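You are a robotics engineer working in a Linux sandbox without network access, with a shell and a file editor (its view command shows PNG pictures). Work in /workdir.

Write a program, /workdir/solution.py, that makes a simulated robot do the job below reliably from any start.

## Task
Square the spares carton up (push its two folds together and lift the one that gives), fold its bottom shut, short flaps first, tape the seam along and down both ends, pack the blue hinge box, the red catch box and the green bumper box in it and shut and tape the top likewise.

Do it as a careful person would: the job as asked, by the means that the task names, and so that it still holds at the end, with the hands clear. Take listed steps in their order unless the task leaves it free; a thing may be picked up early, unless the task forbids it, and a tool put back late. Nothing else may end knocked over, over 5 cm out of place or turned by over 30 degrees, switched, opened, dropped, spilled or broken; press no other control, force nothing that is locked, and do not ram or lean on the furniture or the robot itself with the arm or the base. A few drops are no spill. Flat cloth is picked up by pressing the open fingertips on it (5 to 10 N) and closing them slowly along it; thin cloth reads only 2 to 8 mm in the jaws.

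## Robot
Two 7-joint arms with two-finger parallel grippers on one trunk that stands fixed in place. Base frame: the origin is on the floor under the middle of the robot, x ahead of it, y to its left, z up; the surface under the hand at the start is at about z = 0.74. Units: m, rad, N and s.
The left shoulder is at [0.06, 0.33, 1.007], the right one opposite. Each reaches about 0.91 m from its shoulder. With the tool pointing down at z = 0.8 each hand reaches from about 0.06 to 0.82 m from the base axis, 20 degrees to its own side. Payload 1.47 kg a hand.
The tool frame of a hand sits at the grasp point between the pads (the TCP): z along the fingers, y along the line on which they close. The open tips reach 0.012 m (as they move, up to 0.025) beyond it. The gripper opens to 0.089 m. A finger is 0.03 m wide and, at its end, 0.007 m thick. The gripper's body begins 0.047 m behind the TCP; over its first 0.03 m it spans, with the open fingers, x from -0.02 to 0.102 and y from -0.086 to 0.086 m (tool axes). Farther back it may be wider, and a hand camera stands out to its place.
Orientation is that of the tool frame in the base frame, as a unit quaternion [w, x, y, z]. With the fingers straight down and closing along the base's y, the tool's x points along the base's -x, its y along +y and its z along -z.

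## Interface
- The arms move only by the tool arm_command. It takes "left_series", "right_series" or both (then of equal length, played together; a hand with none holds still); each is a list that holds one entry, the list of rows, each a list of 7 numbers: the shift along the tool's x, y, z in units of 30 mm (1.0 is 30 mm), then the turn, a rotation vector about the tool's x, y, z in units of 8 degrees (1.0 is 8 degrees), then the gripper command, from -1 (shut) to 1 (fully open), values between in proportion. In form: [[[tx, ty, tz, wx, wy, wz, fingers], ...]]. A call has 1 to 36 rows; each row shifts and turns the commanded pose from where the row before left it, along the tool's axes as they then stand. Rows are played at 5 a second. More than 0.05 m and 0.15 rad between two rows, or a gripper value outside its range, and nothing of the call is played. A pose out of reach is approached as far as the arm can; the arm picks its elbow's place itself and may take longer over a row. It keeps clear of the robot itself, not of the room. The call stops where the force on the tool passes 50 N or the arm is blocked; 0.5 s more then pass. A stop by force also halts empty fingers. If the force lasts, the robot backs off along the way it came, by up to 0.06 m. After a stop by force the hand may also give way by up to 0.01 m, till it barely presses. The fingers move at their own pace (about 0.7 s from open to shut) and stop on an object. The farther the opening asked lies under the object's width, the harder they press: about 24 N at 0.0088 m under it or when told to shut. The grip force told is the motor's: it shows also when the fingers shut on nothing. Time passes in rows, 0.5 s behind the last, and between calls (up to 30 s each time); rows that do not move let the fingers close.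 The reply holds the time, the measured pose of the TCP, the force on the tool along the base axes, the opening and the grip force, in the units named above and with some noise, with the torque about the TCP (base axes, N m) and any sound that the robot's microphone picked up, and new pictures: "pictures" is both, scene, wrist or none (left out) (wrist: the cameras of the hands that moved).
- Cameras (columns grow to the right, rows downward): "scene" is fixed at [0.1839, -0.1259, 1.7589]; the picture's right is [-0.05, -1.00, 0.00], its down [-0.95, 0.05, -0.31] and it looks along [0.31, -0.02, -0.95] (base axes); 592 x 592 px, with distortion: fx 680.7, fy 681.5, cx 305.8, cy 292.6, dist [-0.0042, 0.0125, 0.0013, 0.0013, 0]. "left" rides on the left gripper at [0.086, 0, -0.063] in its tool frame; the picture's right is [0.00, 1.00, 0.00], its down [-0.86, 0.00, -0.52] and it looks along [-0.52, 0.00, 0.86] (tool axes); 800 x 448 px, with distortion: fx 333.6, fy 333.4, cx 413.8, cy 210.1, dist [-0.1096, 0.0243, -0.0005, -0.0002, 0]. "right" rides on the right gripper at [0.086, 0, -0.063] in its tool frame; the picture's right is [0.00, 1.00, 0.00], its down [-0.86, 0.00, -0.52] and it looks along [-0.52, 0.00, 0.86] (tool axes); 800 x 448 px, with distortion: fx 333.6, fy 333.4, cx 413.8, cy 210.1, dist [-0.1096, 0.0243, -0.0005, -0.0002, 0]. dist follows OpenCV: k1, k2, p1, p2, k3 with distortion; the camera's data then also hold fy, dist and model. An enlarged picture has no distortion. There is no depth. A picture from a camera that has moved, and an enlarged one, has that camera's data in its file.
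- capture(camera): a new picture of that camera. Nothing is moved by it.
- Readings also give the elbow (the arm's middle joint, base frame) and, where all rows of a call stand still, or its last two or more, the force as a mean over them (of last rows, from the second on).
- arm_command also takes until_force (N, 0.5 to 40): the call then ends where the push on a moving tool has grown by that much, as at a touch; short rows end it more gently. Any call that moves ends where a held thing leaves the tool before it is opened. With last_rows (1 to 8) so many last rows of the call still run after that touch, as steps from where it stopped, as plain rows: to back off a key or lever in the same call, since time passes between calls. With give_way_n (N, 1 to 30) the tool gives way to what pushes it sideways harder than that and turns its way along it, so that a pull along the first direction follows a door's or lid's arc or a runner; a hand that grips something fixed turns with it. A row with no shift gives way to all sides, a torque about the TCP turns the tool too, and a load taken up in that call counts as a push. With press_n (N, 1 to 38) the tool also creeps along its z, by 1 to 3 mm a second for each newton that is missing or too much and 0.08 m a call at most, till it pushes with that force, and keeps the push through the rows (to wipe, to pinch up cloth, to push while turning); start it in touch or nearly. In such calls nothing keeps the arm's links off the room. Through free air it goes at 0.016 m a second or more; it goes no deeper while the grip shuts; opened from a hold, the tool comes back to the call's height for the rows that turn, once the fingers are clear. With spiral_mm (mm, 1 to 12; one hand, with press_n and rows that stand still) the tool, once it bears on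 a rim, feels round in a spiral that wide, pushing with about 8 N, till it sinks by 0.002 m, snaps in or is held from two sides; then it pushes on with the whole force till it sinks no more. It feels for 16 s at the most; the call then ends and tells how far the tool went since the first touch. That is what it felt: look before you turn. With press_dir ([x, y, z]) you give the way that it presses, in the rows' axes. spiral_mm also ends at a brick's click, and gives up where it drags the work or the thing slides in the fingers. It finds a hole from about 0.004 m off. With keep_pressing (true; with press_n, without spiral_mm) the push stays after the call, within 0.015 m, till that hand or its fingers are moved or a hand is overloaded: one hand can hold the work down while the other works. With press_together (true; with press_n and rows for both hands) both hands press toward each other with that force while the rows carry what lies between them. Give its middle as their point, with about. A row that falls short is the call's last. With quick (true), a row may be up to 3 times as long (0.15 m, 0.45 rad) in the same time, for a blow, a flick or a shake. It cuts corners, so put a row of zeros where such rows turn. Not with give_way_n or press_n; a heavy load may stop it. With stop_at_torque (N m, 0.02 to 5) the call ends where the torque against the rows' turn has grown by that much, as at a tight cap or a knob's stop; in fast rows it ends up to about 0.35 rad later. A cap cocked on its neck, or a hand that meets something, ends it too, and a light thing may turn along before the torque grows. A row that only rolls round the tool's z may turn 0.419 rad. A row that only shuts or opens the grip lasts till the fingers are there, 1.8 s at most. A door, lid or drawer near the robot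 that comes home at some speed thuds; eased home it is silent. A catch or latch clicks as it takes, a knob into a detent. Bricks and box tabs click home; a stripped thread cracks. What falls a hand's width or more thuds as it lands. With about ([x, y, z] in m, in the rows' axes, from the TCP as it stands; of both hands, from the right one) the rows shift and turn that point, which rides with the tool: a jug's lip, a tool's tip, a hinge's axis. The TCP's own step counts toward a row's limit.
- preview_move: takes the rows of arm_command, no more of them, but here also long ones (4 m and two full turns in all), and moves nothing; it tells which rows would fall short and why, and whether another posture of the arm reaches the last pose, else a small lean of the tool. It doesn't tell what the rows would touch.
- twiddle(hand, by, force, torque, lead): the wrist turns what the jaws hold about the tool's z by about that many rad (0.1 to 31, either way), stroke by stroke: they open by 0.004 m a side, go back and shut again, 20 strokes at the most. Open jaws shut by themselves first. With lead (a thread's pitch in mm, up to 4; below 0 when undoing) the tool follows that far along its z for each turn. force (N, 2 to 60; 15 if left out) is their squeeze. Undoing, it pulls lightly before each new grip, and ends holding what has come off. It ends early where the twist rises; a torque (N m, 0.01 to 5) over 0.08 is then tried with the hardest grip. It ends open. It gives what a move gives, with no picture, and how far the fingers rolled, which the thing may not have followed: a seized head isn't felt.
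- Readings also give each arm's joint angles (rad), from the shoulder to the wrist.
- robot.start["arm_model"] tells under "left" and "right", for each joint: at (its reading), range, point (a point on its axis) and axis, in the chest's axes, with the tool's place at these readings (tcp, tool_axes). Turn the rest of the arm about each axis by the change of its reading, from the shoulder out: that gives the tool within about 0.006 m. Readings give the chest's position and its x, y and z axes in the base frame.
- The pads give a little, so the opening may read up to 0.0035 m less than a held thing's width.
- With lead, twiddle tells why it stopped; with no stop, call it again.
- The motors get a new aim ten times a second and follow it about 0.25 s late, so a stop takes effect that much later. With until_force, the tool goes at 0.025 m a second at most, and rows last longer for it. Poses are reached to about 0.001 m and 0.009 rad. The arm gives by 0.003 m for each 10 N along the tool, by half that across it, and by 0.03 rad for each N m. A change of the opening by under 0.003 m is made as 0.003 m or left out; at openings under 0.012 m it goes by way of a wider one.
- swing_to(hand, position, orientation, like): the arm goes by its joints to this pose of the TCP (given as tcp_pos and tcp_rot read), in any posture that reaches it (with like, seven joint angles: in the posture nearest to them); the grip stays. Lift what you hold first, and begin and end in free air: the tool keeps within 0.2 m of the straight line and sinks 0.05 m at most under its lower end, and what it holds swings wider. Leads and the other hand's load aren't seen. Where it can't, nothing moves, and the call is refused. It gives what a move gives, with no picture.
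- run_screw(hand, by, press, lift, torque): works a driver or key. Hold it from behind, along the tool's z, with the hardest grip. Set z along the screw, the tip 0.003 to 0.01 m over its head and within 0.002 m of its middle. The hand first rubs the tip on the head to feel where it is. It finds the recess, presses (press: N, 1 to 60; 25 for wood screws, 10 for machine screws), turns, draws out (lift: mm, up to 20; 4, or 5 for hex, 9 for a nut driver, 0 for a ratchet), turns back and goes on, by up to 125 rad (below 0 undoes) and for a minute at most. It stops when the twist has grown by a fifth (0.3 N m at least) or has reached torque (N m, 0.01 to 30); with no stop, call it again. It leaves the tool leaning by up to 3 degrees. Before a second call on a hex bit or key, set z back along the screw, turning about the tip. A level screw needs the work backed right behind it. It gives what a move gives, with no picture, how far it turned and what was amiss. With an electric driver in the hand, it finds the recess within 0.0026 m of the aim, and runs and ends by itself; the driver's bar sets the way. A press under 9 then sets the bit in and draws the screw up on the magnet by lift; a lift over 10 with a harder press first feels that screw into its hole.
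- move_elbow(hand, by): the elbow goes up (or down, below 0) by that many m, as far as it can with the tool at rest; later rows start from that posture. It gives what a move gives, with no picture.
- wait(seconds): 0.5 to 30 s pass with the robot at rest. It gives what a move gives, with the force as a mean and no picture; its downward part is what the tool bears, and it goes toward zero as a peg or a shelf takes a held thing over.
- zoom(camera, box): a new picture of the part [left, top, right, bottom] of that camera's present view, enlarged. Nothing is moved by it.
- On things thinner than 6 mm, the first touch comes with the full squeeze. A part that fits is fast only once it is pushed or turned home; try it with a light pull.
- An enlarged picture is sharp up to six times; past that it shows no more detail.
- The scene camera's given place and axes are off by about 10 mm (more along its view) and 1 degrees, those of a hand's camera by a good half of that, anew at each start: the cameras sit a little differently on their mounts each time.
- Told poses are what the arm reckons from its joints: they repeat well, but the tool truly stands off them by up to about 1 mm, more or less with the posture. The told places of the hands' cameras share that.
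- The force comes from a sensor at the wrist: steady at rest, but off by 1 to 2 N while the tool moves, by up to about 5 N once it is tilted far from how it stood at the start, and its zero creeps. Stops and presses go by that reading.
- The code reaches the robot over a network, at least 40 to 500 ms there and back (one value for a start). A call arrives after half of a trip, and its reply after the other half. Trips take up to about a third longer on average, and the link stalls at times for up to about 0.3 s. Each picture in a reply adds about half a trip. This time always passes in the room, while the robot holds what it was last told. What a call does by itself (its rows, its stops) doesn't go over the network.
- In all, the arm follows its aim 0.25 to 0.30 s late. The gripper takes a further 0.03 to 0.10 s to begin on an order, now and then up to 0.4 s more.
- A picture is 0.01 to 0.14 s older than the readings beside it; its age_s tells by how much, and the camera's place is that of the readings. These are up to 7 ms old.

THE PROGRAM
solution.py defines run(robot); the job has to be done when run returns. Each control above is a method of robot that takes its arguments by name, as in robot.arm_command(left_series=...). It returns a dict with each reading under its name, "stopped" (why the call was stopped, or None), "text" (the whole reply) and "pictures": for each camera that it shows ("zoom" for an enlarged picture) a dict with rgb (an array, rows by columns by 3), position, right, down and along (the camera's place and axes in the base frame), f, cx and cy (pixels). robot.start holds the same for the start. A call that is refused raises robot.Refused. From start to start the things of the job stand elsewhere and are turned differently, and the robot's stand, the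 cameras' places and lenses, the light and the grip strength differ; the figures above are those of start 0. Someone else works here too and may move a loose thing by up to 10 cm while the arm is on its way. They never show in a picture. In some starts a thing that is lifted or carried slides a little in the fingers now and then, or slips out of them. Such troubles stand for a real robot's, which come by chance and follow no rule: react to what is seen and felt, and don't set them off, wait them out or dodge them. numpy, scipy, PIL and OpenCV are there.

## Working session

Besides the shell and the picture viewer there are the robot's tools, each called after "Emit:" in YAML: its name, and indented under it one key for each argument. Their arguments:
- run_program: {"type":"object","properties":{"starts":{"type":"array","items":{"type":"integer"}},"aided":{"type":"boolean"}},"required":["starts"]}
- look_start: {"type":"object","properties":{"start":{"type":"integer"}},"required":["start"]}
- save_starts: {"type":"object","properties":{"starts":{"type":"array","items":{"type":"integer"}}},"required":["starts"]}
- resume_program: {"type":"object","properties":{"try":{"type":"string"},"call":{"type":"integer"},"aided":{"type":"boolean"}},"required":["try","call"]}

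Start 0 reads:
clock: 0.0
left_tcp_pos: [0.3831, 0.0804, 1.0822]
left_tcp_rot: [0.0, 0.0, 1.0, 0.0]
left_ft_force: [0.0, 0.0, 0.0]
left_moment: [0.0, 0.0, 0.0]
left_finger_gap: 0.0887
left_gripper_force: 0.1
left_joint angles: [0.695, -0.237, -0.031, 1.96, -0.007, 1.421, -2.477]
left_elbow: [0.0471, 0.3429, 1.3043]
right_tcp_pos: [0.4065, -0.2203, 1.068]
right_tcp_rot: [0.0, 0.0, 1.0, 0.0]
right_ft_force: [0.0, 0.0, 0.0]
right_moment: [0.0, 0.0, 0.0]
right_finger_gap: 0.0887
right_gripper_force: 0.1
right_joint angles: [1.361, -0.616, -0.777, 2.114, -0.417, 1.503, -2.426]
right_elbow: [0.067, -0.4731, 1.268]
chest position: [0.0001, -0.0, 1.0069]
chest axes: [[1.0, -0.0004, 0.0], [0.0004, 1.0, 0.0], [0.0, 0.0, 1.0]]
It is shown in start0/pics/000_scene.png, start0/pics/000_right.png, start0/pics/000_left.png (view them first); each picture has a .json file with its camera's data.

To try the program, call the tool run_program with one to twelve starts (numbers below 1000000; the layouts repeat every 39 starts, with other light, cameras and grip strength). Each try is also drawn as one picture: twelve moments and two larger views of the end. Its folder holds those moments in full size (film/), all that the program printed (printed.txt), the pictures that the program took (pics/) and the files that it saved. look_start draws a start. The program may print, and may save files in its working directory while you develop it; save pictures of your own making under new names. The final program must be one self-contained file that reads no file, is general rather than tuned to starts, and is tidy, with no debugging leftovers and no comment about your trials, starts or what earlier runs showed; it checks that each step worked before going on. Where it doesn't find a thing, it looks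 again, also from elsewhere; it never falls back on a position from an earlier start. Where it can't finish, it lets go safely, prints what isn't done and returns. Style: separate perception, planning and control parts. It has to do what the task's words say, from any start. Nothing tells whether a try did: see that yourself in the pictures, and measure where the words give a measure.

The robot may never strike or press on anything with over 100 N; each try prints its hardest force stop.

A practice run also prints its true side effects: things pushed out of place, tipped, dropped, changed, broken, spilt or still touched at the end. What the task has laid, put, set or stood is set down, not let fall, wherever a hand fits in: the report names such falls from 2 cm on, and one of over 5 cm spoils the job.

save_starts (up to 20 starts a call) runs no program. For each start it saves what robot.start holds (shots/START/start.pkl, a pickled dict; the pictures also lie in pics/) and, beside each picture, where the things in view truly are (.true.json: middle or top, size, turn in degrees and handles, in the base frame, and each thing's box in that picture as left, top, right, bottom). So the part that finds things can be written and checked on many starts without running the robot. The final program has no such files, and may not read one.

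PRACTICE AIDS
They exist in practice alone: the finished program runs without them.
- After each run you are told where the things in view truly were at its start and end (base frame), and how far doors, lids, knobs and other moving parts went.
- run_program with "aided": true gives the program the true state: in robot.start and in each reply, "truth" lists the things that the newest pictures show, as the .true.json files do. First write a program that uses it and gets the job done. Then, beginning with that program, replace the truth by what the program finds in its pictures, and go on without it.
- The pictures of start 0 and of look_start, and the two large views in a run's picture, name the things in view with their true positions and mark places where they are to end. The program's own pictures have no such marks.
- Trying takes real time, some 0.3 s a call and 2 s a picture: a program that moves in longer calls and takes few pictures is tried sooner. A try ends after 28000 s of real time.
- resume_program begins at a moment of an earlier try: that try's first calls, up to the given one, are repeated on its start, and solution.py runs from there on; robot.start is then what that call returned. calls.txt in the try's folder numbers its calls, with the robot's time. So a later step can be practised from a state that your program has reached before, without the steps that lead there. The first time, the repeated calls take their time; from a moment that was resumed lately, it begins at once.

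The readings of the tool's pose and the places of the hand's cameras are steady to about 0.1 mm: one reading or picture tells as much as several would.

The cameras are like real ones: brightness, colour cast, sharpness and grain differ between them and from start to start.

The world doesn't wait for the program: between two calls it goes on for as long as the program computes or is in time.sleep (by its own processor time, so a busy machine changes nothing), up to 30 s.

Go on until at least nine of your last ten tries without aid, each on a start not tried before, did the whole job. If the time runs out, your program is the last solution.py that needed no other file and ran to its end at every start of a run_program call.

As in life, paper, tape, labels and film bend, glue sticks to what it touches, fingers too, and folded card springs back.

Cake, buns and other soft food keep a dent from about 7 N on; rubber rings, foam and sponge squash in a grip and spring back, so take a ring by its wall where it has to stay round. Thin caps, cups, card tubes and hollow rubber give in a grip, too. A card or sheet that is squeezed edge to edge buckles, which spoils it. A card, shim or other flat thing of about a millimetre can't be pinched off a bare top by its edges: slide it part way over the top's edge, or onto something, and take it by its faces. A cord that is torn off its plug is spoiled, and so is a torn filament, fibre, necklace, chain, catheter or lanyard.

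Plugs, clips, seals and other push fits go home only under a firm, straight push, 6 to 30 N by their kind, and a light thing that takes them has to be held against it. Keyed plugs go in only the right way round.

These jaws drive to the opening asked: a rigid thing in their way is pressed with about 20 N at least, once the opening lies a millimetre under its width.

```bash
cd /workdir; ls -laR . | head -50; nproc; free -g; python3 --version; pip list 2>/dev/null
```

```text
.:
total 16
drwxr-xr-x  4 agent agent 4096 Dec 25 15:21 .
drwxr-xr-x 22 root  root  4096 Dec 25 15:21 ..
drwxr-xr-x  2 agent agent 4096 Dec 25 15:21 pics
drwxr-xr-x  3 agent agent 4096 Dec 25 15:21 start0

./pics:
total 8
drwxr-xr-x 2 agent agent 4096 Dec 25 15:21 .
drwxr-xr-x 4 agent agent 4096 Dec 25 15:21 ..

./start0:
total 12
drwxr-xr-x 3 agent agent 4096 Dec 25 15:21 .
drwxr-xr-x 4 agent agent 4096 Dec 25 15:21 ..
drwxr-xr-x 2 agent agent 4096 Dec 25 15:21 pics

./start0/pics:
total 1248
drwxr-xr-x 2 agent agent   4096 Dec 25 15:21 .
drwxr-xr-x 3 agent agent   4096 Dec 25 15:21 ..
-rw-r--r-- 1 agent agent    276 Jan  1  1970 000_left.json
-rw-r--r-- 1 agent agent 394517 Jan  1  1970 000_left.png
-rw-r--r-- 1 agent agent    277 Jan  1  1970 000_right.json
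-rw-r--r-- 1 agent agent 455944 Jan  1  1970 000_right.png
-rw-r--r-- 1 agent agent    277 Jan  1  1970 000_scene.json
-rw-r--r-- 1 agent agent 398368 Jan  1  1970 000_scene.png
2
               total        used        free      shared  buff/cache   available
Mem:               3           0           3           0           0           3
Swap:              0           0           0
Python 3.13.15
```

View /workdir/start0/pics/000_scene.png

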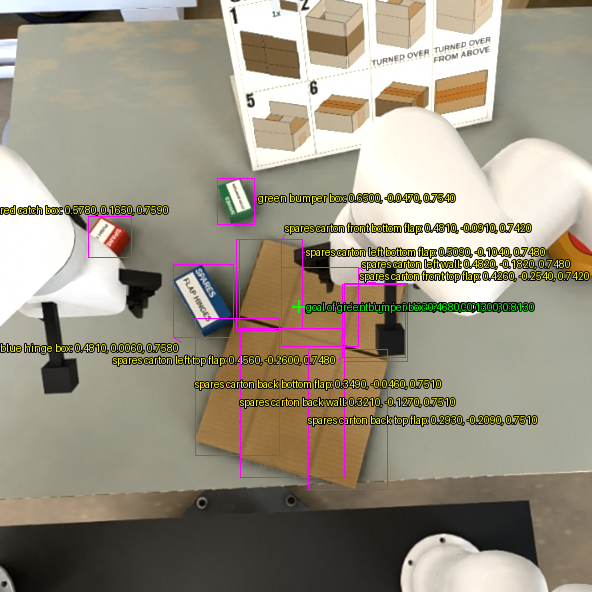

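View /workdir/start0/pics/000_left.png

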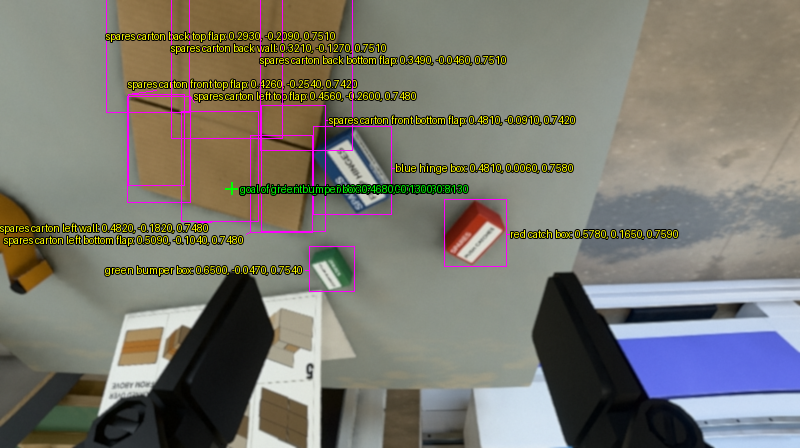

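View /workdir/start0/pics/000_right.png

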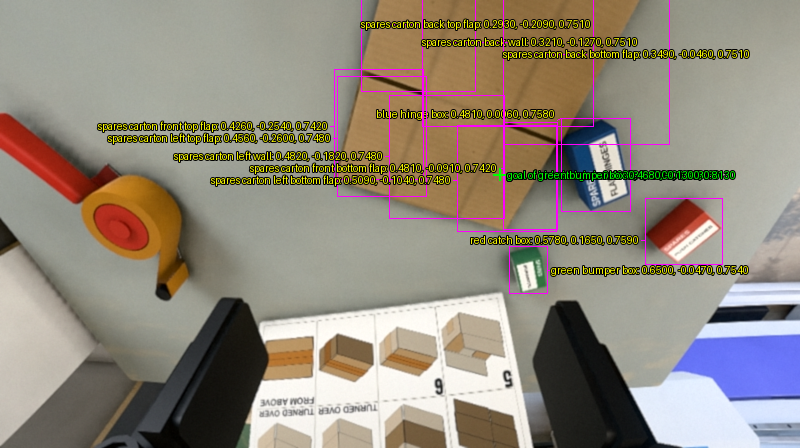

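Emit:
save_starts:
  starts: [0,1,2,3,4,5,6,7,8,9,10,11,12,13,14,15,16,17,18,19]

```text
shots/0: start.pkl, pics/000_scene.true.json, pics/000_right.true.json, pics/000_left.true.json
shots/1: start.pkl, pics/000_scene.true.json, pics/000_right.true.json, pics/000_left.true.json
shots/2: start.pkl, pics/000_scene.true.json, pics/000_right.true.json, pics/000_left.true.json
shots/3: start.pkl, pics/000_scene.true.json, pics/000_right.true.json, pics/000_left.true.json
shots/4: start.pkl, pics/000_scene.true.json, pics/000_right.true.json, pics/000_left.true.json
shots/5: start.pkl, pics/000_scene.true.json, pics/000_right.true.json, pics/000_left.true.json
shots/6: start.pkl, pics/000_scene.true.json, pics/000_right.true.json, pics/000_left.true.json
shots/7: start.pkl, pics/000_scene.true.json, pics/000_right.true.json, pics/000_left.true.json
shots/8: start.pkl, pics/000_scene.true.json, pics/000_right.true.json, pics/000_left.true.json
shots/9: start.pkl, pics/000_scene.true.json, pics/000_right.true.json, pics/000_left.true.json
shots/10: start.pkl, pics/000_scene.true.json, pics/000_right.true.json, pics/000_left.true.json
shots/11: start.pkl, pics/000_scene.true.json, pics/000_right.true.json, pics/000_left.true.json
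shots/12: start.pkl, pics/000_scene.true.json, pics/000_right.true.json, pics/000_left.true.json
shots/13: start.pkl, pics/000_scene.true.json, pics/000_right.true.json, pics/000_left.true.json
shots/14: start.pkl, pics/000_scene.true.json, pics/000_right.true.json, pics/000_left.true.json
shots/15: start.pkl, pics/000_scene.true.json, pics/000_right.true.json, pics/000_left.true.json
shots/16: start.pkl, pics/000_scene.true.json, pics/000_right.true.json, pics/000_left.true.json
shots/17: start.pkl, pics/000_scene.true.json, pics/000_right.true.json, pics/000_left.true.json
shots/18: start.pkl, pics/000_scene.true.json, pics/000_right.true.json, pics/000_left.true.json
shots/19: start.pkl, pics/000_scene.true.json, pics/000_right.true.json, pics/000_left.true.json
```

```bash
cd /workdir; cat start0/pics/*.json; python3 -c "
import numpy, scipy, PIL, cv2
print(numpy.__version__, scipy.__version__, PIL.__version__, cv2.__version__)"; python3 -c "import matplotlib" ; python3 -c "import mujoco"; python3 -c "import numba"; which gcc g++ cc
```

```text
{"position": [0.2982, 0.0799, 1.1458], "right": [0.0012, 1.0, -0.001], "down": [0.8572, -0.0004, 0.5148], "along": [0.5148, -0.0014, -0.8572], "f": 333.6, "cx": 413.8, "cy": 210.1, "fy": 333.4, "dist": [-0.1096, 0.0243, -0.0005, -0.0002, 0], "model": "radial", "age_s": 0.024}{"position": [0.3212, -0.2197, 1.1313], "right": [0.0007, 1.0, -0.0014], "down": [0.8575, 0.0001, 0.5145], "along": [0.5145, -0.0015, -0.8575], "f": 333.6, "cx": 413.8, "cy": 210.1, "fy": 333.4, "dist": [-0.1096, 0.0243, -0.0005, -0.0002, 0], "model": "radial", "age_s": 0.027}{"position": [0.1839, -0.1259, 1.7589], "right": [-0.054, -0.9985, 0.0], "down": [-0.9503, 0.0513, -0.3072], "along": [0.3068, -0.0166, -0.9516], "f": 680.7, "cx": 305.8, "cy": 292.6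, "fy": 681.5, "dist": [-0.0042, 0.0125, 0.0013, 0.0013, 0], "model": "radial", "age_s": 0.101}2.3.5 1.16.1 12.3.0 4.12.0Traceback (most recent call last):
  File "<string>", line 1, in <module>
    import matplotlib
ModuleNotFoundError: No module named 'matplotlib'
Traceback (most recent call last):
  File "<string>", line 1, in <module>
    import numba
ModuleNotFoundError: No module named 'numba'
which: no gcc in (/usr/local/sbin:/usr/local/bin:/usr/sbin:/usr/bin:/sbin:/bin)
which: no g++ in (/usr/local/sbin:/usr/local/bin:/usr/sbin:/usr/bin:/sbin:/bin)
which: no cc in (/usr/local/sbin:/usr/local/bin:/usr/sbin:/usr/bin:/sbin:/bin)
```

Emit:
save_starts:
  starts: [20,21,22,23,24,25,26,27,28,29,30,31,32,33,34,35,36,37,38]

```text
shots/20: start.pkl, pics/000_scene.true.json, pics/000_right.true.json, pics/000_left.true.json
shots/21: start.pkl, pics/000_scene.true.json, pics/000_right.true.json, pics/000_left.true.json
shots/22: start.pkl, pics/000_scene.true.json, pics/000_right.true.json, pics/000_left.true.json
shots/23: start.pkl, pics/000_scene.true.json, pics/000_right.true.json, pics/000_left.true.json
shots/24: start.pkl, pics/000_scene.true.json, pics/000_right.true.json, pics/000_left.true.json
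shots/25: start.pkl, pics/000_scene.true.json, pics/000_right.true.json, pics/000_left.true.json
shots/26: start.pkl, pics/000_scene.true.json, pics/000_right.true.json, pics/000_left.true.json
shots/27: start.pkl, pics/000_scene.true.json, pics/000_right.true.json, pics/000_left.true.json
shots/28: start.pkl, pics/000_scene.true.json, pics/000_right.true.json, pics/000_left.true.json
shots/29: start.pkl, pics/000_scene.true.json, pics/000_right.true.json, pics/000_left.true.json
shots/30: start.pkl, pics/000_scene.true.json, pics/000_right.true.json, pics/000_left.true.json
shots/31: start.pkl, pics/000_scene.true.json, pics/000_right.true.json, pics/000_left.true.json
shots/32: start.pkl, pics/000_scene.true.json, pics/000_right.true.json, pics/000_left.true.json
shots/33: start.pkl, pics/000_scene.true.json, pics/000_right.true.json, pics/000_left.true.json
shots/34: start.pkl, pics/000_scene.true.json, pics/000_right.true.json, pics/000_left.true.json
shots/35: start.pkl, pics/000_scene.true.json, pics/000_right.true.json, pics/000_left.true.json
shots/36: start.pkl, pics/000_scene.true.json, pics/000_right.true.json, pics/000_left.true.json
shots/37: start.pkl, pics/000_scene.true.json, pics/000_right.true.json, pics/000_left.true.json
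shots/38: start.pkl, pics/000_scene.true.json, pics/000_right.true.json, pics/000_left.true.json
```

```bash
cd /workdir; ls shots/0 shots/0/pics; cat shots/0/pics/000_scene.true.json; echo; cat shots/0/pics/000_right.true.json | python3 -c "
import json,sys
d=json.load(sys.stdin)
print(type(d))
"; python3 -c "
import pickle
d=pickle.load(open('shots/0/start.pkl','rb'))
for k,v in d.items():
    if k=='pictures':
        for c,p in v.items(): print(c,{a:(b if a!='rgb' else b.shape) for a,b in p.items()})
    else: print(k,v)
"
```

```text
shots/0:
pics
start.pkl

shots/0/pics:
000_left.json
000_left.png
000_left.true.json
000_right.json
000_right.png
000_right.true.json
000_scene.json
000_scene.png
000_scene.true.json
{"time_s": 0.0, "things": [{"name": "blue hinge box", "centre": [0.481, 0.006, 0.758], "size": [0.095, 0.052, 0.036], "yaw": -152.0, "tilt": 0, "foot_top_z": [0.74, 0.776], "box": [173, 264, 233, 337]}, {"name": "spares carton inside", "top": [0.468, -0.13, 0.813], "size": [0.188, 0.128], "yaw": 161.0}, {"name": "red catch box", "centre": [0.578, 0.165, 0.759], "size": [0.075, 0.048, 0.038], "yaw": 147.0, "tilt": 0, "foot_top_z": [0.74, 0.778], "box": [88, 216, 131, 257]}, {"name": "green bumper box", "centre": [0.65, -0.047, 0.754], "size": [0.06, 0.04, 0.028], "yaw": 19.0, "tilt": 0, "foot_top_z": [0.74, 0.768], "box": [217, 178, 254, 224]}, {"name": "spares carton left top flap", "centre": [0.456, -0.26, 0.748], "handles": [[0.447, -0.286, 0.748]], "moves": "turns", "axis": [0.95, -0.32, -0.03], "pivot": [0.467, -0.226, 0.748], "now": 0.0, "shut_open": [90.0, 0.0], "box": [342, 284, 405, 357]}, {"name": "spares carton front top flap", "centre": [0.426, -0.254, 0.742], "handles": [[0.417, -0.28, 0.742]], "moves": "turns", "axis": [-0.95, 0.32, 0.0], "pivot":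 [0.437, -0.22, 0.742], "now": 0.0, "shut_open": [90.0, 0.0], "box": [344, 283, 407, 361]}, {"name": "spares carton left wall", "centre": [0.482, -0.182, 0.748], "moves": "turns", "axis": [0.32, 0.95, 0.0], "pivot": [0.416, -0.16, 0.749], "now": 2.0, "shut_open": [90.0, 0.0], "box": [281, 267, 358, 346]}, {"name": "spares carton back top flap", "centre": [0.293, -0.209, 0.751], "handles": [[0.285, -0.235, 0.751]], "moves": "turns", "axis": [0.95, -0.32, 0.0], "pivot": [0.305, -0.175, 0.751], "now": 0.0, "shut_open": [90.0, 0.0], "box": [308, 349, 387, 489]}, {"name": "spares carton back wall", "centre": [0.321, -0.127, 0.751], "moves": "turns", "axis": [0.32, 0.95, 0.0], "pivot": [0.227, -0.095, 0.749], "now": 178.0, "shut_open": [90.0, 0.0], "box": [240, 328, 344, 477]}, {"name": "spares carton left bottom flap", "centre": [0.509, -0.104, 0.748], "handles": [[0.496, -0.071, 0.749]], "moves": "turns", "axis": [-0.95, 0.32, 0.03], "pivot": [0.497, -0.138, 0.748], "now": 0.0, "shut_open": [90.0, 0.0], "box": [239, 239, 302, 328]}, {"name": "spares carton back bottom flap", "centre": [0.349, -0.046, 0.751], "handles": [[0.327, -0.009, 0.751]], "moves": "turns", "axis": [-0.95, 0.32, 0.0], "pivot": [0.338, -0.079, 0.751], "now": 0.0, "shut_open": [90.0, 0.0], "box": [195, 318, 279, 455]}, {"name": "spares carton front bottom flap", "centre": [0.481, -0.091, 0.742], "handles": [[0.521, -0.075, 0.742]], "moves": "turns", "axis": [0.95, -0.32, 0.0], "pivot": [0.47, -0.125, 0.742], "now": 0.0, "shut_open": [90.0, 0.0], "box": [236, 239, 281, 330]}]}
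<class 'dict'>
stopped None
text clock: 0.0
left_tcp_pos: [0.3831, 0.0804, 1.0822]
left_tcp_rot: [0.0, 0.0, 1.0, 0.0]
left_ft_force: [0.0, 0.0, 0.0]
left_moment: [0.0, 0.0, 0.0]
left_finger_gap: 0.0887
left_gripper_force: 0.1
left_joint angles: [0.695, -0.237, -0.031, 1.96, -0.007, 1.421, -2.477]
left_elbow: [0.0471, 0.3429, 1.3043]
right_tcp_pos: [0.4065, -0.2203, 1.068]
right_tcp_rot: [0.0, 0.0, 1.0, 0.0]
right_ft_force: [0.0, 0.0, 0.0]
right_moment: [0.0, 0.0, 0.0]
right_finger_gap: 0.0887
right_gripper_force: 0.1
right_joint angles: [1.361, -0.616, -0.777, 2.114, -0.417, 1.503, -2.426]
right_elbow: [0.067, -0.4731, 1.268]
chest position: [0.0001, -0.0, 1.0069]
chest axes: [[1.0, -0.0004, 0.0], [0.0004, 1.0, 0.0], [0.0, 0.0, 1.0]]
clock 0.0
left_tcp_pos [0.3831, 0.0804, 1.0822]
left_tcp_rot [0.0, 0.0, 1.0, 0.0]
left_ft_force [0.0, 0.0, 0.0]
left_moment [0.0, 0.0, 0.0]
left_finger_gap 0.0887
left_gripper_force 0.1
left_joint angles [0.695, -0.237, -0.031, 1.96, -0.007, 1.421, -2.477]
left_elbow [0.0471, 0.3429, 1.3043]
right_tcp_pos [0.4065, -0.2203, 1.068]
right_tcp_rot [0.0, 0.0, 1.0, 0.0]
right_ft_force [0.0, 0.0, 0.0]
right_moment [0.0, 0.0, 0.0]
right_finger_gap 0.0887
right_gripper_force 0.1
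right_joint angles [1.361, -0.616, -0.777, 2.114, -0.417, 1.503, -2.426]
right_elbow [0.067, -0.4731, 1.268]
chest position [0.0001, -0.0, 1.0069]
chest axes [[1.0, -0.0004, 0.0], [0.0004, 1.0, 0.0], [0.0, 0.0, 1.0]]
scene {'position': array([ 0.1839, -0.1259,  1.7589]), 'right': array([-0.054 , -0.9985,  0.    ]), 'down': array([-0.9503,  0.0513, -0.3072]), 'along': array([ 0.3068, -0.0166, -0.9516]), 'f': 680.7, 'cx': 305.8, 'cy': 292.6, 'fy': 681.5, 'dist': array([-0.0042,  0.0125,  0.0013,  0.0013,  0.    ]), 'model': 'radial', 'age_s': 0.101, 'rgb': (592, 592, 3)}
right {'position': array([ 0.3212, -0.2197,  1.1313]), 'right': array([ 7.0e-04,  1.0e+00, -1.4e-03]), 'down': array([8.575e-01, 1.000e-04, 5.145e-01]), 'along': array([ 0.5145, -0.0015, -0.8575]), 'f': 333.6, 'cx': 413.8, 'cy': 210.1, 'fy': 333.4, 'dist': array([-0.1096,  0.0243, -0.0005, -0.0002,  0.    ]), 'model': 'radial', 'age_s': 0.027, 'rgb': (448, 800, 3)}
left {'position': array([0.2982, 0.0799, 1.1458]), 'right': array([ 0.0012,  1.    , -0.001 ]), 'down': array([ 8.572e-01, -4.000e-04,  5.148e-01]), 'along': array([ 0.5148, -0.0014, -0.8572]), 'f': 333.6, 'cx': 413.8, 'cy': 210.1, 'fy': 333.4, 'dist': array([-0.1096,  0.0243, -0.0005, -0.0002,  0.    ]), 'model': 'radial', 'age_s': 0.024, 'rgb': (448, 800, 3)}
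arm_model {'left': {'at': [0.69412, -0.23719, -0.03194, 1.95948, -0.00768, 1.42, -2.47749], 'range': [[-3.05433, 3.05433], [-2.02458, 2.05949], [-3.05433, 3.05433], [-0.05236, 3.15905], [-3.05433, 3.05433], [-1.65806, 3.10669], [-3.05433, 3.05433]], 'point': [[0.06, 0.33, 0.0], [0.06, 0.33, 0.0], [0.0071, 0.3741, 0.2848], [0.0473, 0.3427, 0.2971], [0.3235, 0.1272, 0.322], [0.3235, 0.1272, 0.322], [0.3833, 0.0804, 0.225]], 'axis': [[0.0, 0.0, -1.0], [0.6397, 0.7686, 0.0], [0.1806, -0.1503, -0.972], [0.6155, 0.7881, -0.0075], [-0.7784, 0.6094, 0.1509], [0.6165, 0.7874, 0.0002], [0.0004, -0.0005, 1.0]], 'slides': [False, False, False, False, False, False, False], 'tcp': [0.3832, 0.0805, 0.0752], 'tool_axes': [[-1.0, 0.0001, 0.0004], [0.0001, 1.0, 0.0005], [-0.0004, 0.0005, -1.0]]}, 'right': {'at': [1.36083, -0.6161, -0.7765, 2.11359, -0.41783, 1.5029, -2.42653], 'range': [[-3.05433, 3.05433], [-2.02458, 2.05949], [-3.05433, 3.05433], [-0.05236, 3.15905], [-3.05433, 3.05433], [-1.65806, 3.10669], [-3.05433, 3.05433]], 'point': [[0.06, -0.33, 0.0], [0.06, -0.33, 0.0], [0.0247, -0.4956, 0.2391], [0.0671, -0.4734, 0.2608], [0.3493, -0.2698, 0.3079], [0.3493, -0.2698, 0.3079], [0.4066, -0.22, 0.2109]], 'axis': [[0.0, 0.0, 1.0], [-0.978, 0.2085, 0.0], [-0.1205, -0.5652, 0.8161], [-0.5784, 0.7081, 0.405], [0.753, 0.6544, -0.0686], [-0.6559, 0.7548, 0.0003], [-0.0007, -0.0003, -1.0]], 'slides': [False, False, False, False, False, False, False], 'tcp': [0.4065, -0.22, 0.0611], 'tool_axes': [[-1.0, -0.0003, 0.0007], [-0.0003, 1.0, -0.0003], [-0.0007, -0.0003, -1.0]]}}
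```

```bash
cd /workdir; mkdir -p tools out; python3 - <<'E'
import json
from PIL import Image
for s in range(39):
    T={}
    for c in ('scene','left','right'):
        for t in json.load(open(f'shots/{s}/pics/000_{c}.true.json'))['things']: T[t['name']]=t
    if s==0:
        print(T.keys())
        for k in T:
            if 'tape' in k or 'card' in k or 'sheet' in k: print(T[k])
    o=f'{s}: '
    i=T.get('spares carton inside'); o+=f"in {i['top']} {i['size']} {i['yaw']} |" if i else ''
    for k in T:
        if k.endswith('box'): o+=f" {k[0]} {T[k]['centre'][:2]} {T[k]['yaw']:.0f}"
        if 'tape' in k: o+=f" | {k[:8]} {T[k].get('centre')} {T[k].get('yaw')}"
    print(o)
W=Image.new('RGB',(296*7,296*6))
for s in range(39):
    W.paste(Image.open(f'shots/{s}/pics/000_scene.png').resize((296,296)),(296*(s%7),296*(s//7)))
W.save('out/all.png')
E
```

```text
dict_keys(['blue hinge box', 'spares carton inside', 'red catch box', 'green bumper box', 'spares carton left top flap', 'spares carton front top flap', 'spares carton left wall', 'spares carton back top flap', 'spares carton back wall', 'spares carton left bottom flap', 'spares carton back bottom flap', 'spares carton front bottom flap'])
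0: in [0.468, -0.13, 0.813] [0.188, 0.128] 161.0 | b [0.481, 0.006] -152 r [0.578, 0.165] 147 g [0.65, -0.047] 19
1: in [0.546, -0.121, 0.813] [0.188, 0.128] -78.0 | b [0.642, 0.242] -125 r [0.759, 0.272] 149 g [0.694, 0.061] 129
2: in [0.519, -0.202, 0.813] [0.188, 0.128] -137.0 | b [0.638, 0.032] -37 r [0.712, 0.138] -170 g [0.511, 0.075] -41
3: in [0.55, 0.001, 0.813] [0.188, 0.128] -78.0 | b [0.466, 0.181] 81 r [0.74, 0.273] -170 g [0.799, 0.096] -101
4: in [0.589, -0.197, 0.813] [0.188, 0.128] -123.0 | b [0.532, 0.1] -135 r [0.611, -0.026] 26 g [0.818, 0.024] 15
5: in [0.552, -0.077, 0.813] [0.188, 0.128] -104.0 | b [0.663, 0.1] -59 r [0.77, 0.173] 117 g [0.652, 0.214] -99
6: in [0.49, -0.17, 0.813] [0.188, 0.128] -98.0 | b [0.59, 0.009] -94 r [0.449, 0.078] -25 g [0.743, 0.12] -127
7: in [0.589, -0.058, 0.813] [0.188, 0.128] -97.0 | b [0.511, 0.124] 103 r [0.803, 0.007] 106 g [0.7, 0.163] -70 | red tape [0.601, -0.512, 0.769] 21.0
8: in [0.598, -0.169, 0.813] [0.188, 0.128] -94.0 | b [0.463, 0.015] -164 r [0.714, 0.213] -61 g [0.654, 0.016] -41 | red tape [0.611, -0.497, 0.769] 25.0
9: in [0.449, -0.133, 0.813] [0.188, 0.128] -103.0 | b [0.655, -0.009] 171 r [0.554, 0.225] 161 g [0.719, -0.149] -158 | red tape [0.519, -0.529, 0.769] 12.0
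10: in [0.568, -0.163, 0.813] [0.188, 0.128] -102.0 | b [0.642, 0.021] 95 r [0.722, 0.211] -50 g [0.748, 0.106] -43 | red tape [0.609, -0.578, 0.769] 31.0
11: in [0.549, -0.069, 0.813] [0.188, 0.128] -88.0 | b [0.654, 0.103] -27 r [0.796, 0.136] 10 g [0.719, 0.22] -153 | red tape [0.579, -0.482, 0.769] 26.0
12: in [0.594, -0.055, 0.813] [0.188, 0.128] -82.0 | b [0.47, 0.202] -88 r [0.684, 0.197] -43 g [0.56, 0.114] 95
13: in [0.627, -0.129, 0.813] [0.188, 0.128] -113.0 | b [0.665, 0.044] -25 r [0.606, 0.169] -28 g [0.793, 0.053] -27
14: in [0.602, -0.095, 0.813] [0.188, 0.128] -156.0 | b [0.53, 0.201] 134 r [0.607, 0.047] -87 g [0.777, -0.013] -101
15: in [0.553, -0.129, 0.813] [0.188, 0.128] -89.0 | b [0.485, 0.123] 172 r [0.688, 0.209] -3 g [0.736, 0.077] -48
16: in [0.564, -0.134, 0.813] [0.188, 0.128] -142.0 | b [0.597, 0.082] -69 r [0.681, 0.328] -179 g [0.766, 0.166] 120 | red tape [0.696, -0.504, 0.769] 19.0
17: in [0.655, -0.148, 0.813] [0.188, 0.128] 161.0 | b [0.616, 0.102] -114 r [0.765, 0.074] 128 g [0.83, -0.125] 106
18: in [0.491, -0.1, 0.813] [0.188, 0.128] -101.0 | b [0.554, 0.149] 10 r [0.413, 0.049] 179 g [0.678, 0.093] 163 | red tape [0.565, -0.451, 0.769] 22.0
19: in [0.52, -0.151, 0.813] [0.188, 0.128] -34.0 | b [0.546, 0.154] -118 r [0.798, -0.006] -126 g [0.606, 0.307] -145
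20: in [0.645, -0.143, 0.813] [0.188, 0.128] -133.0 | b [0.728, 0.09] -43 r [0.608, 0.208] 163 g [0.889, 0.268] 23
21: in [0.553, -0.163, 0.813] [0.188, 0.128] -69.0 | b [0.425, 0.081] 115 r [0.554, 0.148] -173 g [0.741, 0.08] -73
22: in [0.439, -0.092, 0.813] [0.188, 0.128] -121.0 | b [0.608, 0.081] 80 r [0.454, 0.212] 40 g [0.754, 0.151] 47
23: in [0.629, -0.198, 0.813] [0.188, 0.128] -127.0 | b [0.498, -0.027] 48 r [0.838, 0.095] 9 g [0.664, -0.024] 123
24: in [0.479, -0.104, 0.813] [0.188, 0.128] -103.0 | b [0.712, 0.086] 5 r [0.607, 0.206] 10 g [0.571, 0.092] 32 | red tape [0.633, -0.456, 0.769] 35.0
25: in [0.502, 0.027, 0.813] [0.188, 0.128] -97.0 | b [0.594, 0.205] -20 r [0.734, 0.318] 60 g [0.826, 0.203] -33 | red tape [0.582, -0.488, 0.769] 10.0
26: in [0.493, -0.092, 0.813] [0.188, 0.128] -101.0 | b [0.584, 0.091] 2 r [0.741, 0.225] -49 g [0.79, 0.044] 76 | red tape [0.615, -0.549, 0.769] 35.0
27: in [0.573, -0.051, 0.813] [0.188, 0.128] -98.0 | b [0.556, 0.104] -161 r [0.861, 0.175] 128 g [0.701, 0.103] -158 | red tape [0.608, -0.409, 0.769] 13.0
28: in [0.475, -0.081, 0.813] [0.188, 0.128] -91.0 | b [0.569, 0.114] -75 r [0.763, 0.248] 18 g [0.748, 0.145] 77 | red tape [0.57, -0.508, 0.769] 15.0
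29: in [0.631, 0.2, 0.813] [0.188, 0.128] -175.0 | b [0.907, 0.241] 82 r [0.841, 0.023] -176 g [0.864, -0.097] -96
30: in [0.554, -0.129, 0.813] [0.188, 0.128] -89.0 | b [0.465, 0.206] 175 r [0.444, 0.038] 87 g [0.715, 0.064] -119 | red tape [0.569, -0.561, 0.769] 9.0
31: in [0.624, -0.154, 0.813] [0.188, 0.128] -147.0 | b [0.82, 0.027] -56 r [0.687, 0.077] -120 g [0.819, 0.179] -146
32: in [0.483, -0.189, 0.813] [0.188, 0.128] -66.0 | b [0.602, 0.036] -24 r [0.74, 0.131] -100 g [0.464, 0.144] -145 | red tape [0.57, -0.556, 0.769] 22.0
33: in [0.487, -0.1, 0.813] [0.188, 0.128] -78.0 | b [0.707, 0.005] 94 r [0.562, 0.146] 74 g [0.696, 0.189] -149
34: in [0.677, -0.063, 0.813] [0.188, 0.128] 165.0 | b [0.644, 0.269] -43 r [0.72, 0.119] -11 g [0.568, 0.097] 5
35: in [0.58, -0.057, 0.813] [0.188, 0.128] -149.0 | b [0.567, 0.09] 87 r [0.656, 0.265] -153 g [0.658, 0.154] -126
36: in [0.452, 0.005, 0.813] [0.188, 0.128] -140.0 | b [0.673, 0.141] -5 r [0.588, 0.272] -119 g [0.701, 0.024] -83
37: in [0.54, -0.122, 0.813] [0.188, 0.128] -127.0 | b [0.648, 0.106] -29 r [0.488, 0.075] -25 g [0.819, 0.142] -94 | red tape [0.605, -0.43, 0.769] -7.0
38: in [0.567, -0.149, 0.813] [0.188, 0.128] 171.0 | b [0.531, 0.051] -76 r [0.763, 0.186] 103 g [0.683, 0.07] 123 | red tape [0.602, -0.5, 0.769] 28.0
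```

View /workdir/out/all.png

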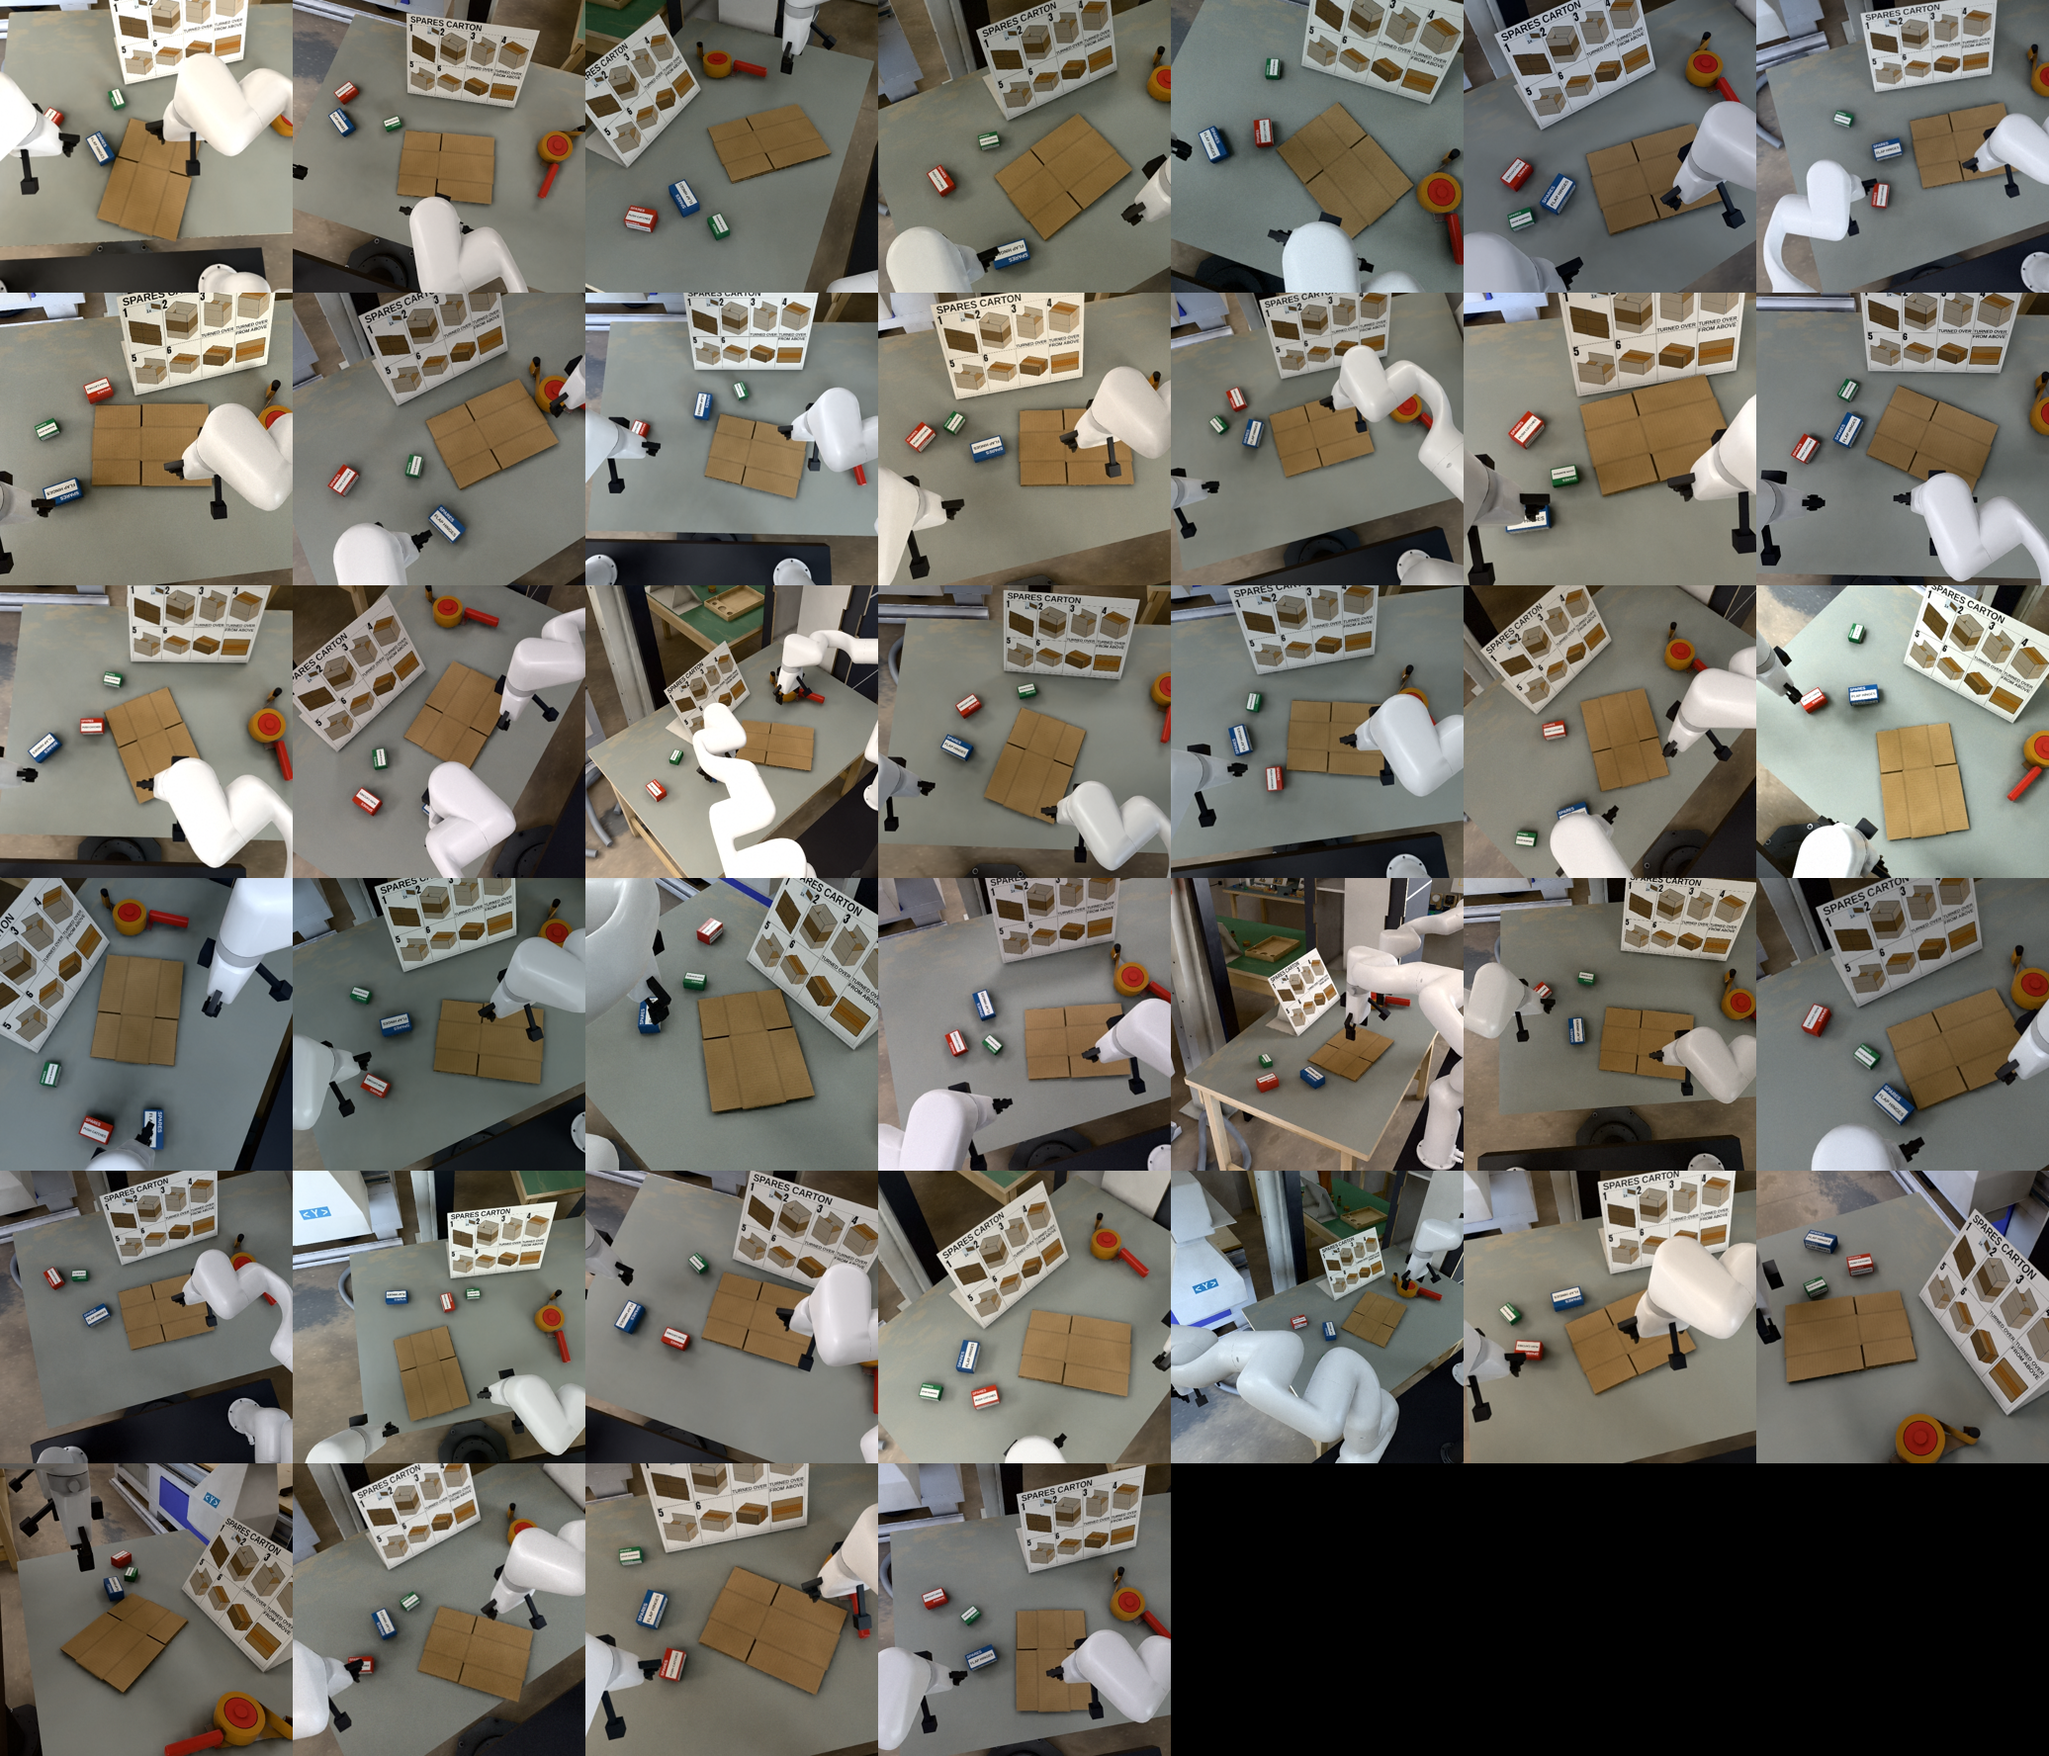

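```bash
cd /workdir; python3 - <<'E'
import json
for s in (7,9,1):
  T={}
  for c in ('scene','left','right'):
    for t in json.load(open(f'shots/{s}/pics/000_{c}.true.json'))['things']: T[t['name']]=t
  for k in T:
    if s==1 or 'tape' in k: print(s,T[k])
E
cat > solution.py <<'E'
import numpy as np
def run(robot):
    print([m for m in dir(robot) if not m.startswith('_')])
    print(robot.start.get('truth'))
    r=robot.zoom(camera='scene',box=[220,20,510,230])
    print(r['text'])
    r=robot.zoom(camera='scene',box=[230,40,370,180])
    r=robot.zoom(camera='scene',box=[360,40,500,180])
    r=robot.zoom(camera='scene',box=[460,240,592,410])
    r=robot.zoom(camera='scene',box=[200,240,430,430])
E
```

```text
7 {'name': 'red tape gun', 'centre': [0.601, -0.512, 0.769], 'size': [0.307, 0.125, 0.058], 'yaw': 21.0, 'tilt': 0, 'foot_top_z': [0.74, 0.798], 'handles': [[0.519, -0.562, 0.769]], 'box': [30, 97, 243, 339]}
9 {'name': 'red tape gun', 'centre': [0.519, -0.529, 0.769], 'size': [0.307, 0.125, 0.058], 'yaw': 12.0, 'tilt': 0, 'foot_top_z': [0.74, 0.798], 'handles': [[0.431, -0.565, 0.769]], 'box': [48, -44, 301, 303]}
1 {'name': 'spares carton', 'centre': [0.59, -0.112, 0.742], 'size': [0.2, 0.101, 0.004], 'yaw': -78.0, 'tilt': 0, 'foot_top_z': [0.74, 0.743]}
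1 {'name': 'blue hinge box', 'centre': [0.642, 0.242, 0.758], 'size': [0.095, 0.052, 0.036], 'yaw': -125.0, 'tilt': 0, 'foot_top_z': [0.74, 0.776], 'box': [678, 234, 756, 300]}
1 {'name': 'spares carton inside', 'top': [0.546, -0.121, 0.813], 'size': [0.188, 0.128], 'yaw': -78.0}
1 {'name': 'red catch box', 'centre': [0.759, 0.272, 0.759], 'size': [0.075, 0.048, 0.038], 'yaw': 149.0, 'tilt': 0, 'foot_top_z': [0.74, 0.778], 'box': [667, 291, 736, 347]}
1 {'name': 'green bumper box', 'centre': [0.694, 0.061, 0.754], 'size': [0.06, 0.04, 0.028], 'yaw': 129.0, 'tilt': 0, 'foot_top_z': [0.74, 0.768], 'box': [588, 272, 620, 308]}
1 {'name': 'spares carton back bottom flap', 'centre': [0.534, -0.267, 0.751], 'handles': [[0.514, -0.304, 0.751]], 'moves': 'turns', 'axis': [0.2, -0.98, 0.0], 'pivot': [0.569, -0.259, 0.751], 'now': 0.0, 'shut_open': [90.0, 0.0], 'box': [283, 162, 450, 241]}
1 {'name': 'spares carton front bottom flap', 'centre': [0.505, -0.13, 0.742], 'handles': [[0.472, -0.104, 0.742]], 'moves': 'turns', 'axis': [-0.2, 0.98, 0.0], 'pivot': [0.54, -0.122, 0.742], 'now': 0.0, 'shut_open': [90.0, 0.0], 'box': [394, 134, 560, 211]}
1 {'name': 'spares carton left bottom flap', 'centre': [0.503, -0.099, 0.748], 'handles': [[0.481, -0.127, 0.749]], 'moves': 'turns', 'axis': [0.2, -0.98, 0.03], 'pivot': [0.538, -0.092, 0.748], 'now': 0.0, 'shut_open': [90.0, 0.0], 'box': [446, 138, 562, 216]}
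1 {'name': 'spares carton back wall', 'centre': [0.618, -0.249, 0.751], 'moves': 'turns', 'axis': [-0.98, -0.2, 0.0], 'pivot': [0.639, -0.347, 0.749], 'now': 178.0, 'shut_open': [90.0, 0.0], 'box': [302, 213, 465, 296]}
1 {'name': 'spares carton left wall', 'centre': [0.584, -0.083, 0.748], 'moves': 'turns', 'axis': [-0.98, -0.2, 0.0], 'pivot': [0.598, -0.151, 0.749], 'now': 2.0, 'shut_open': [90.0, 0.0], 'box': [453, 193, 564, 272]}
1 {'name': 'spares carton left top flap', 'centre': [0.664, -0.066, 0.748], 'handles': [[0.691, -0.06, 0.748]], 'moves': 'turns', 'axis': [-0.2, 0.98, -0.03], 'pivot': [0.629, -0.073, 0.748], 'now': 0.0, 'shut_open': [90.0, 0.0], 'box': [465, 252, 560, 306]}
1 {'name': 'spares carton back top flap', 'centre': [0.703, -0.231, 0.751], 'handles': [[0.73, -0.226, 0.751]], 'moves': 'turns', 'axis': [-0.2, 0.98, 0.0], 'pivot': [0.668, -0.239, 0.751], 'now': 0.0, 'shut_open': [90.0, 0.0], 'box': [331, 275, 468, 326]}
1 {'name': 'spares carton front top flap', 'centre': [0.674, -0.094, 0.742], 'handles': [[0.701, -0.089, 0.742]], 'moves': 'turns', 'axis': [0.2, -0.98, 0.0], 'pivot': [0.639, -0.102, 0.742], 'now': 0.0, 'shut_open': [90.0, 0.0], 'box': [461, 272, 471, 304]}
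```

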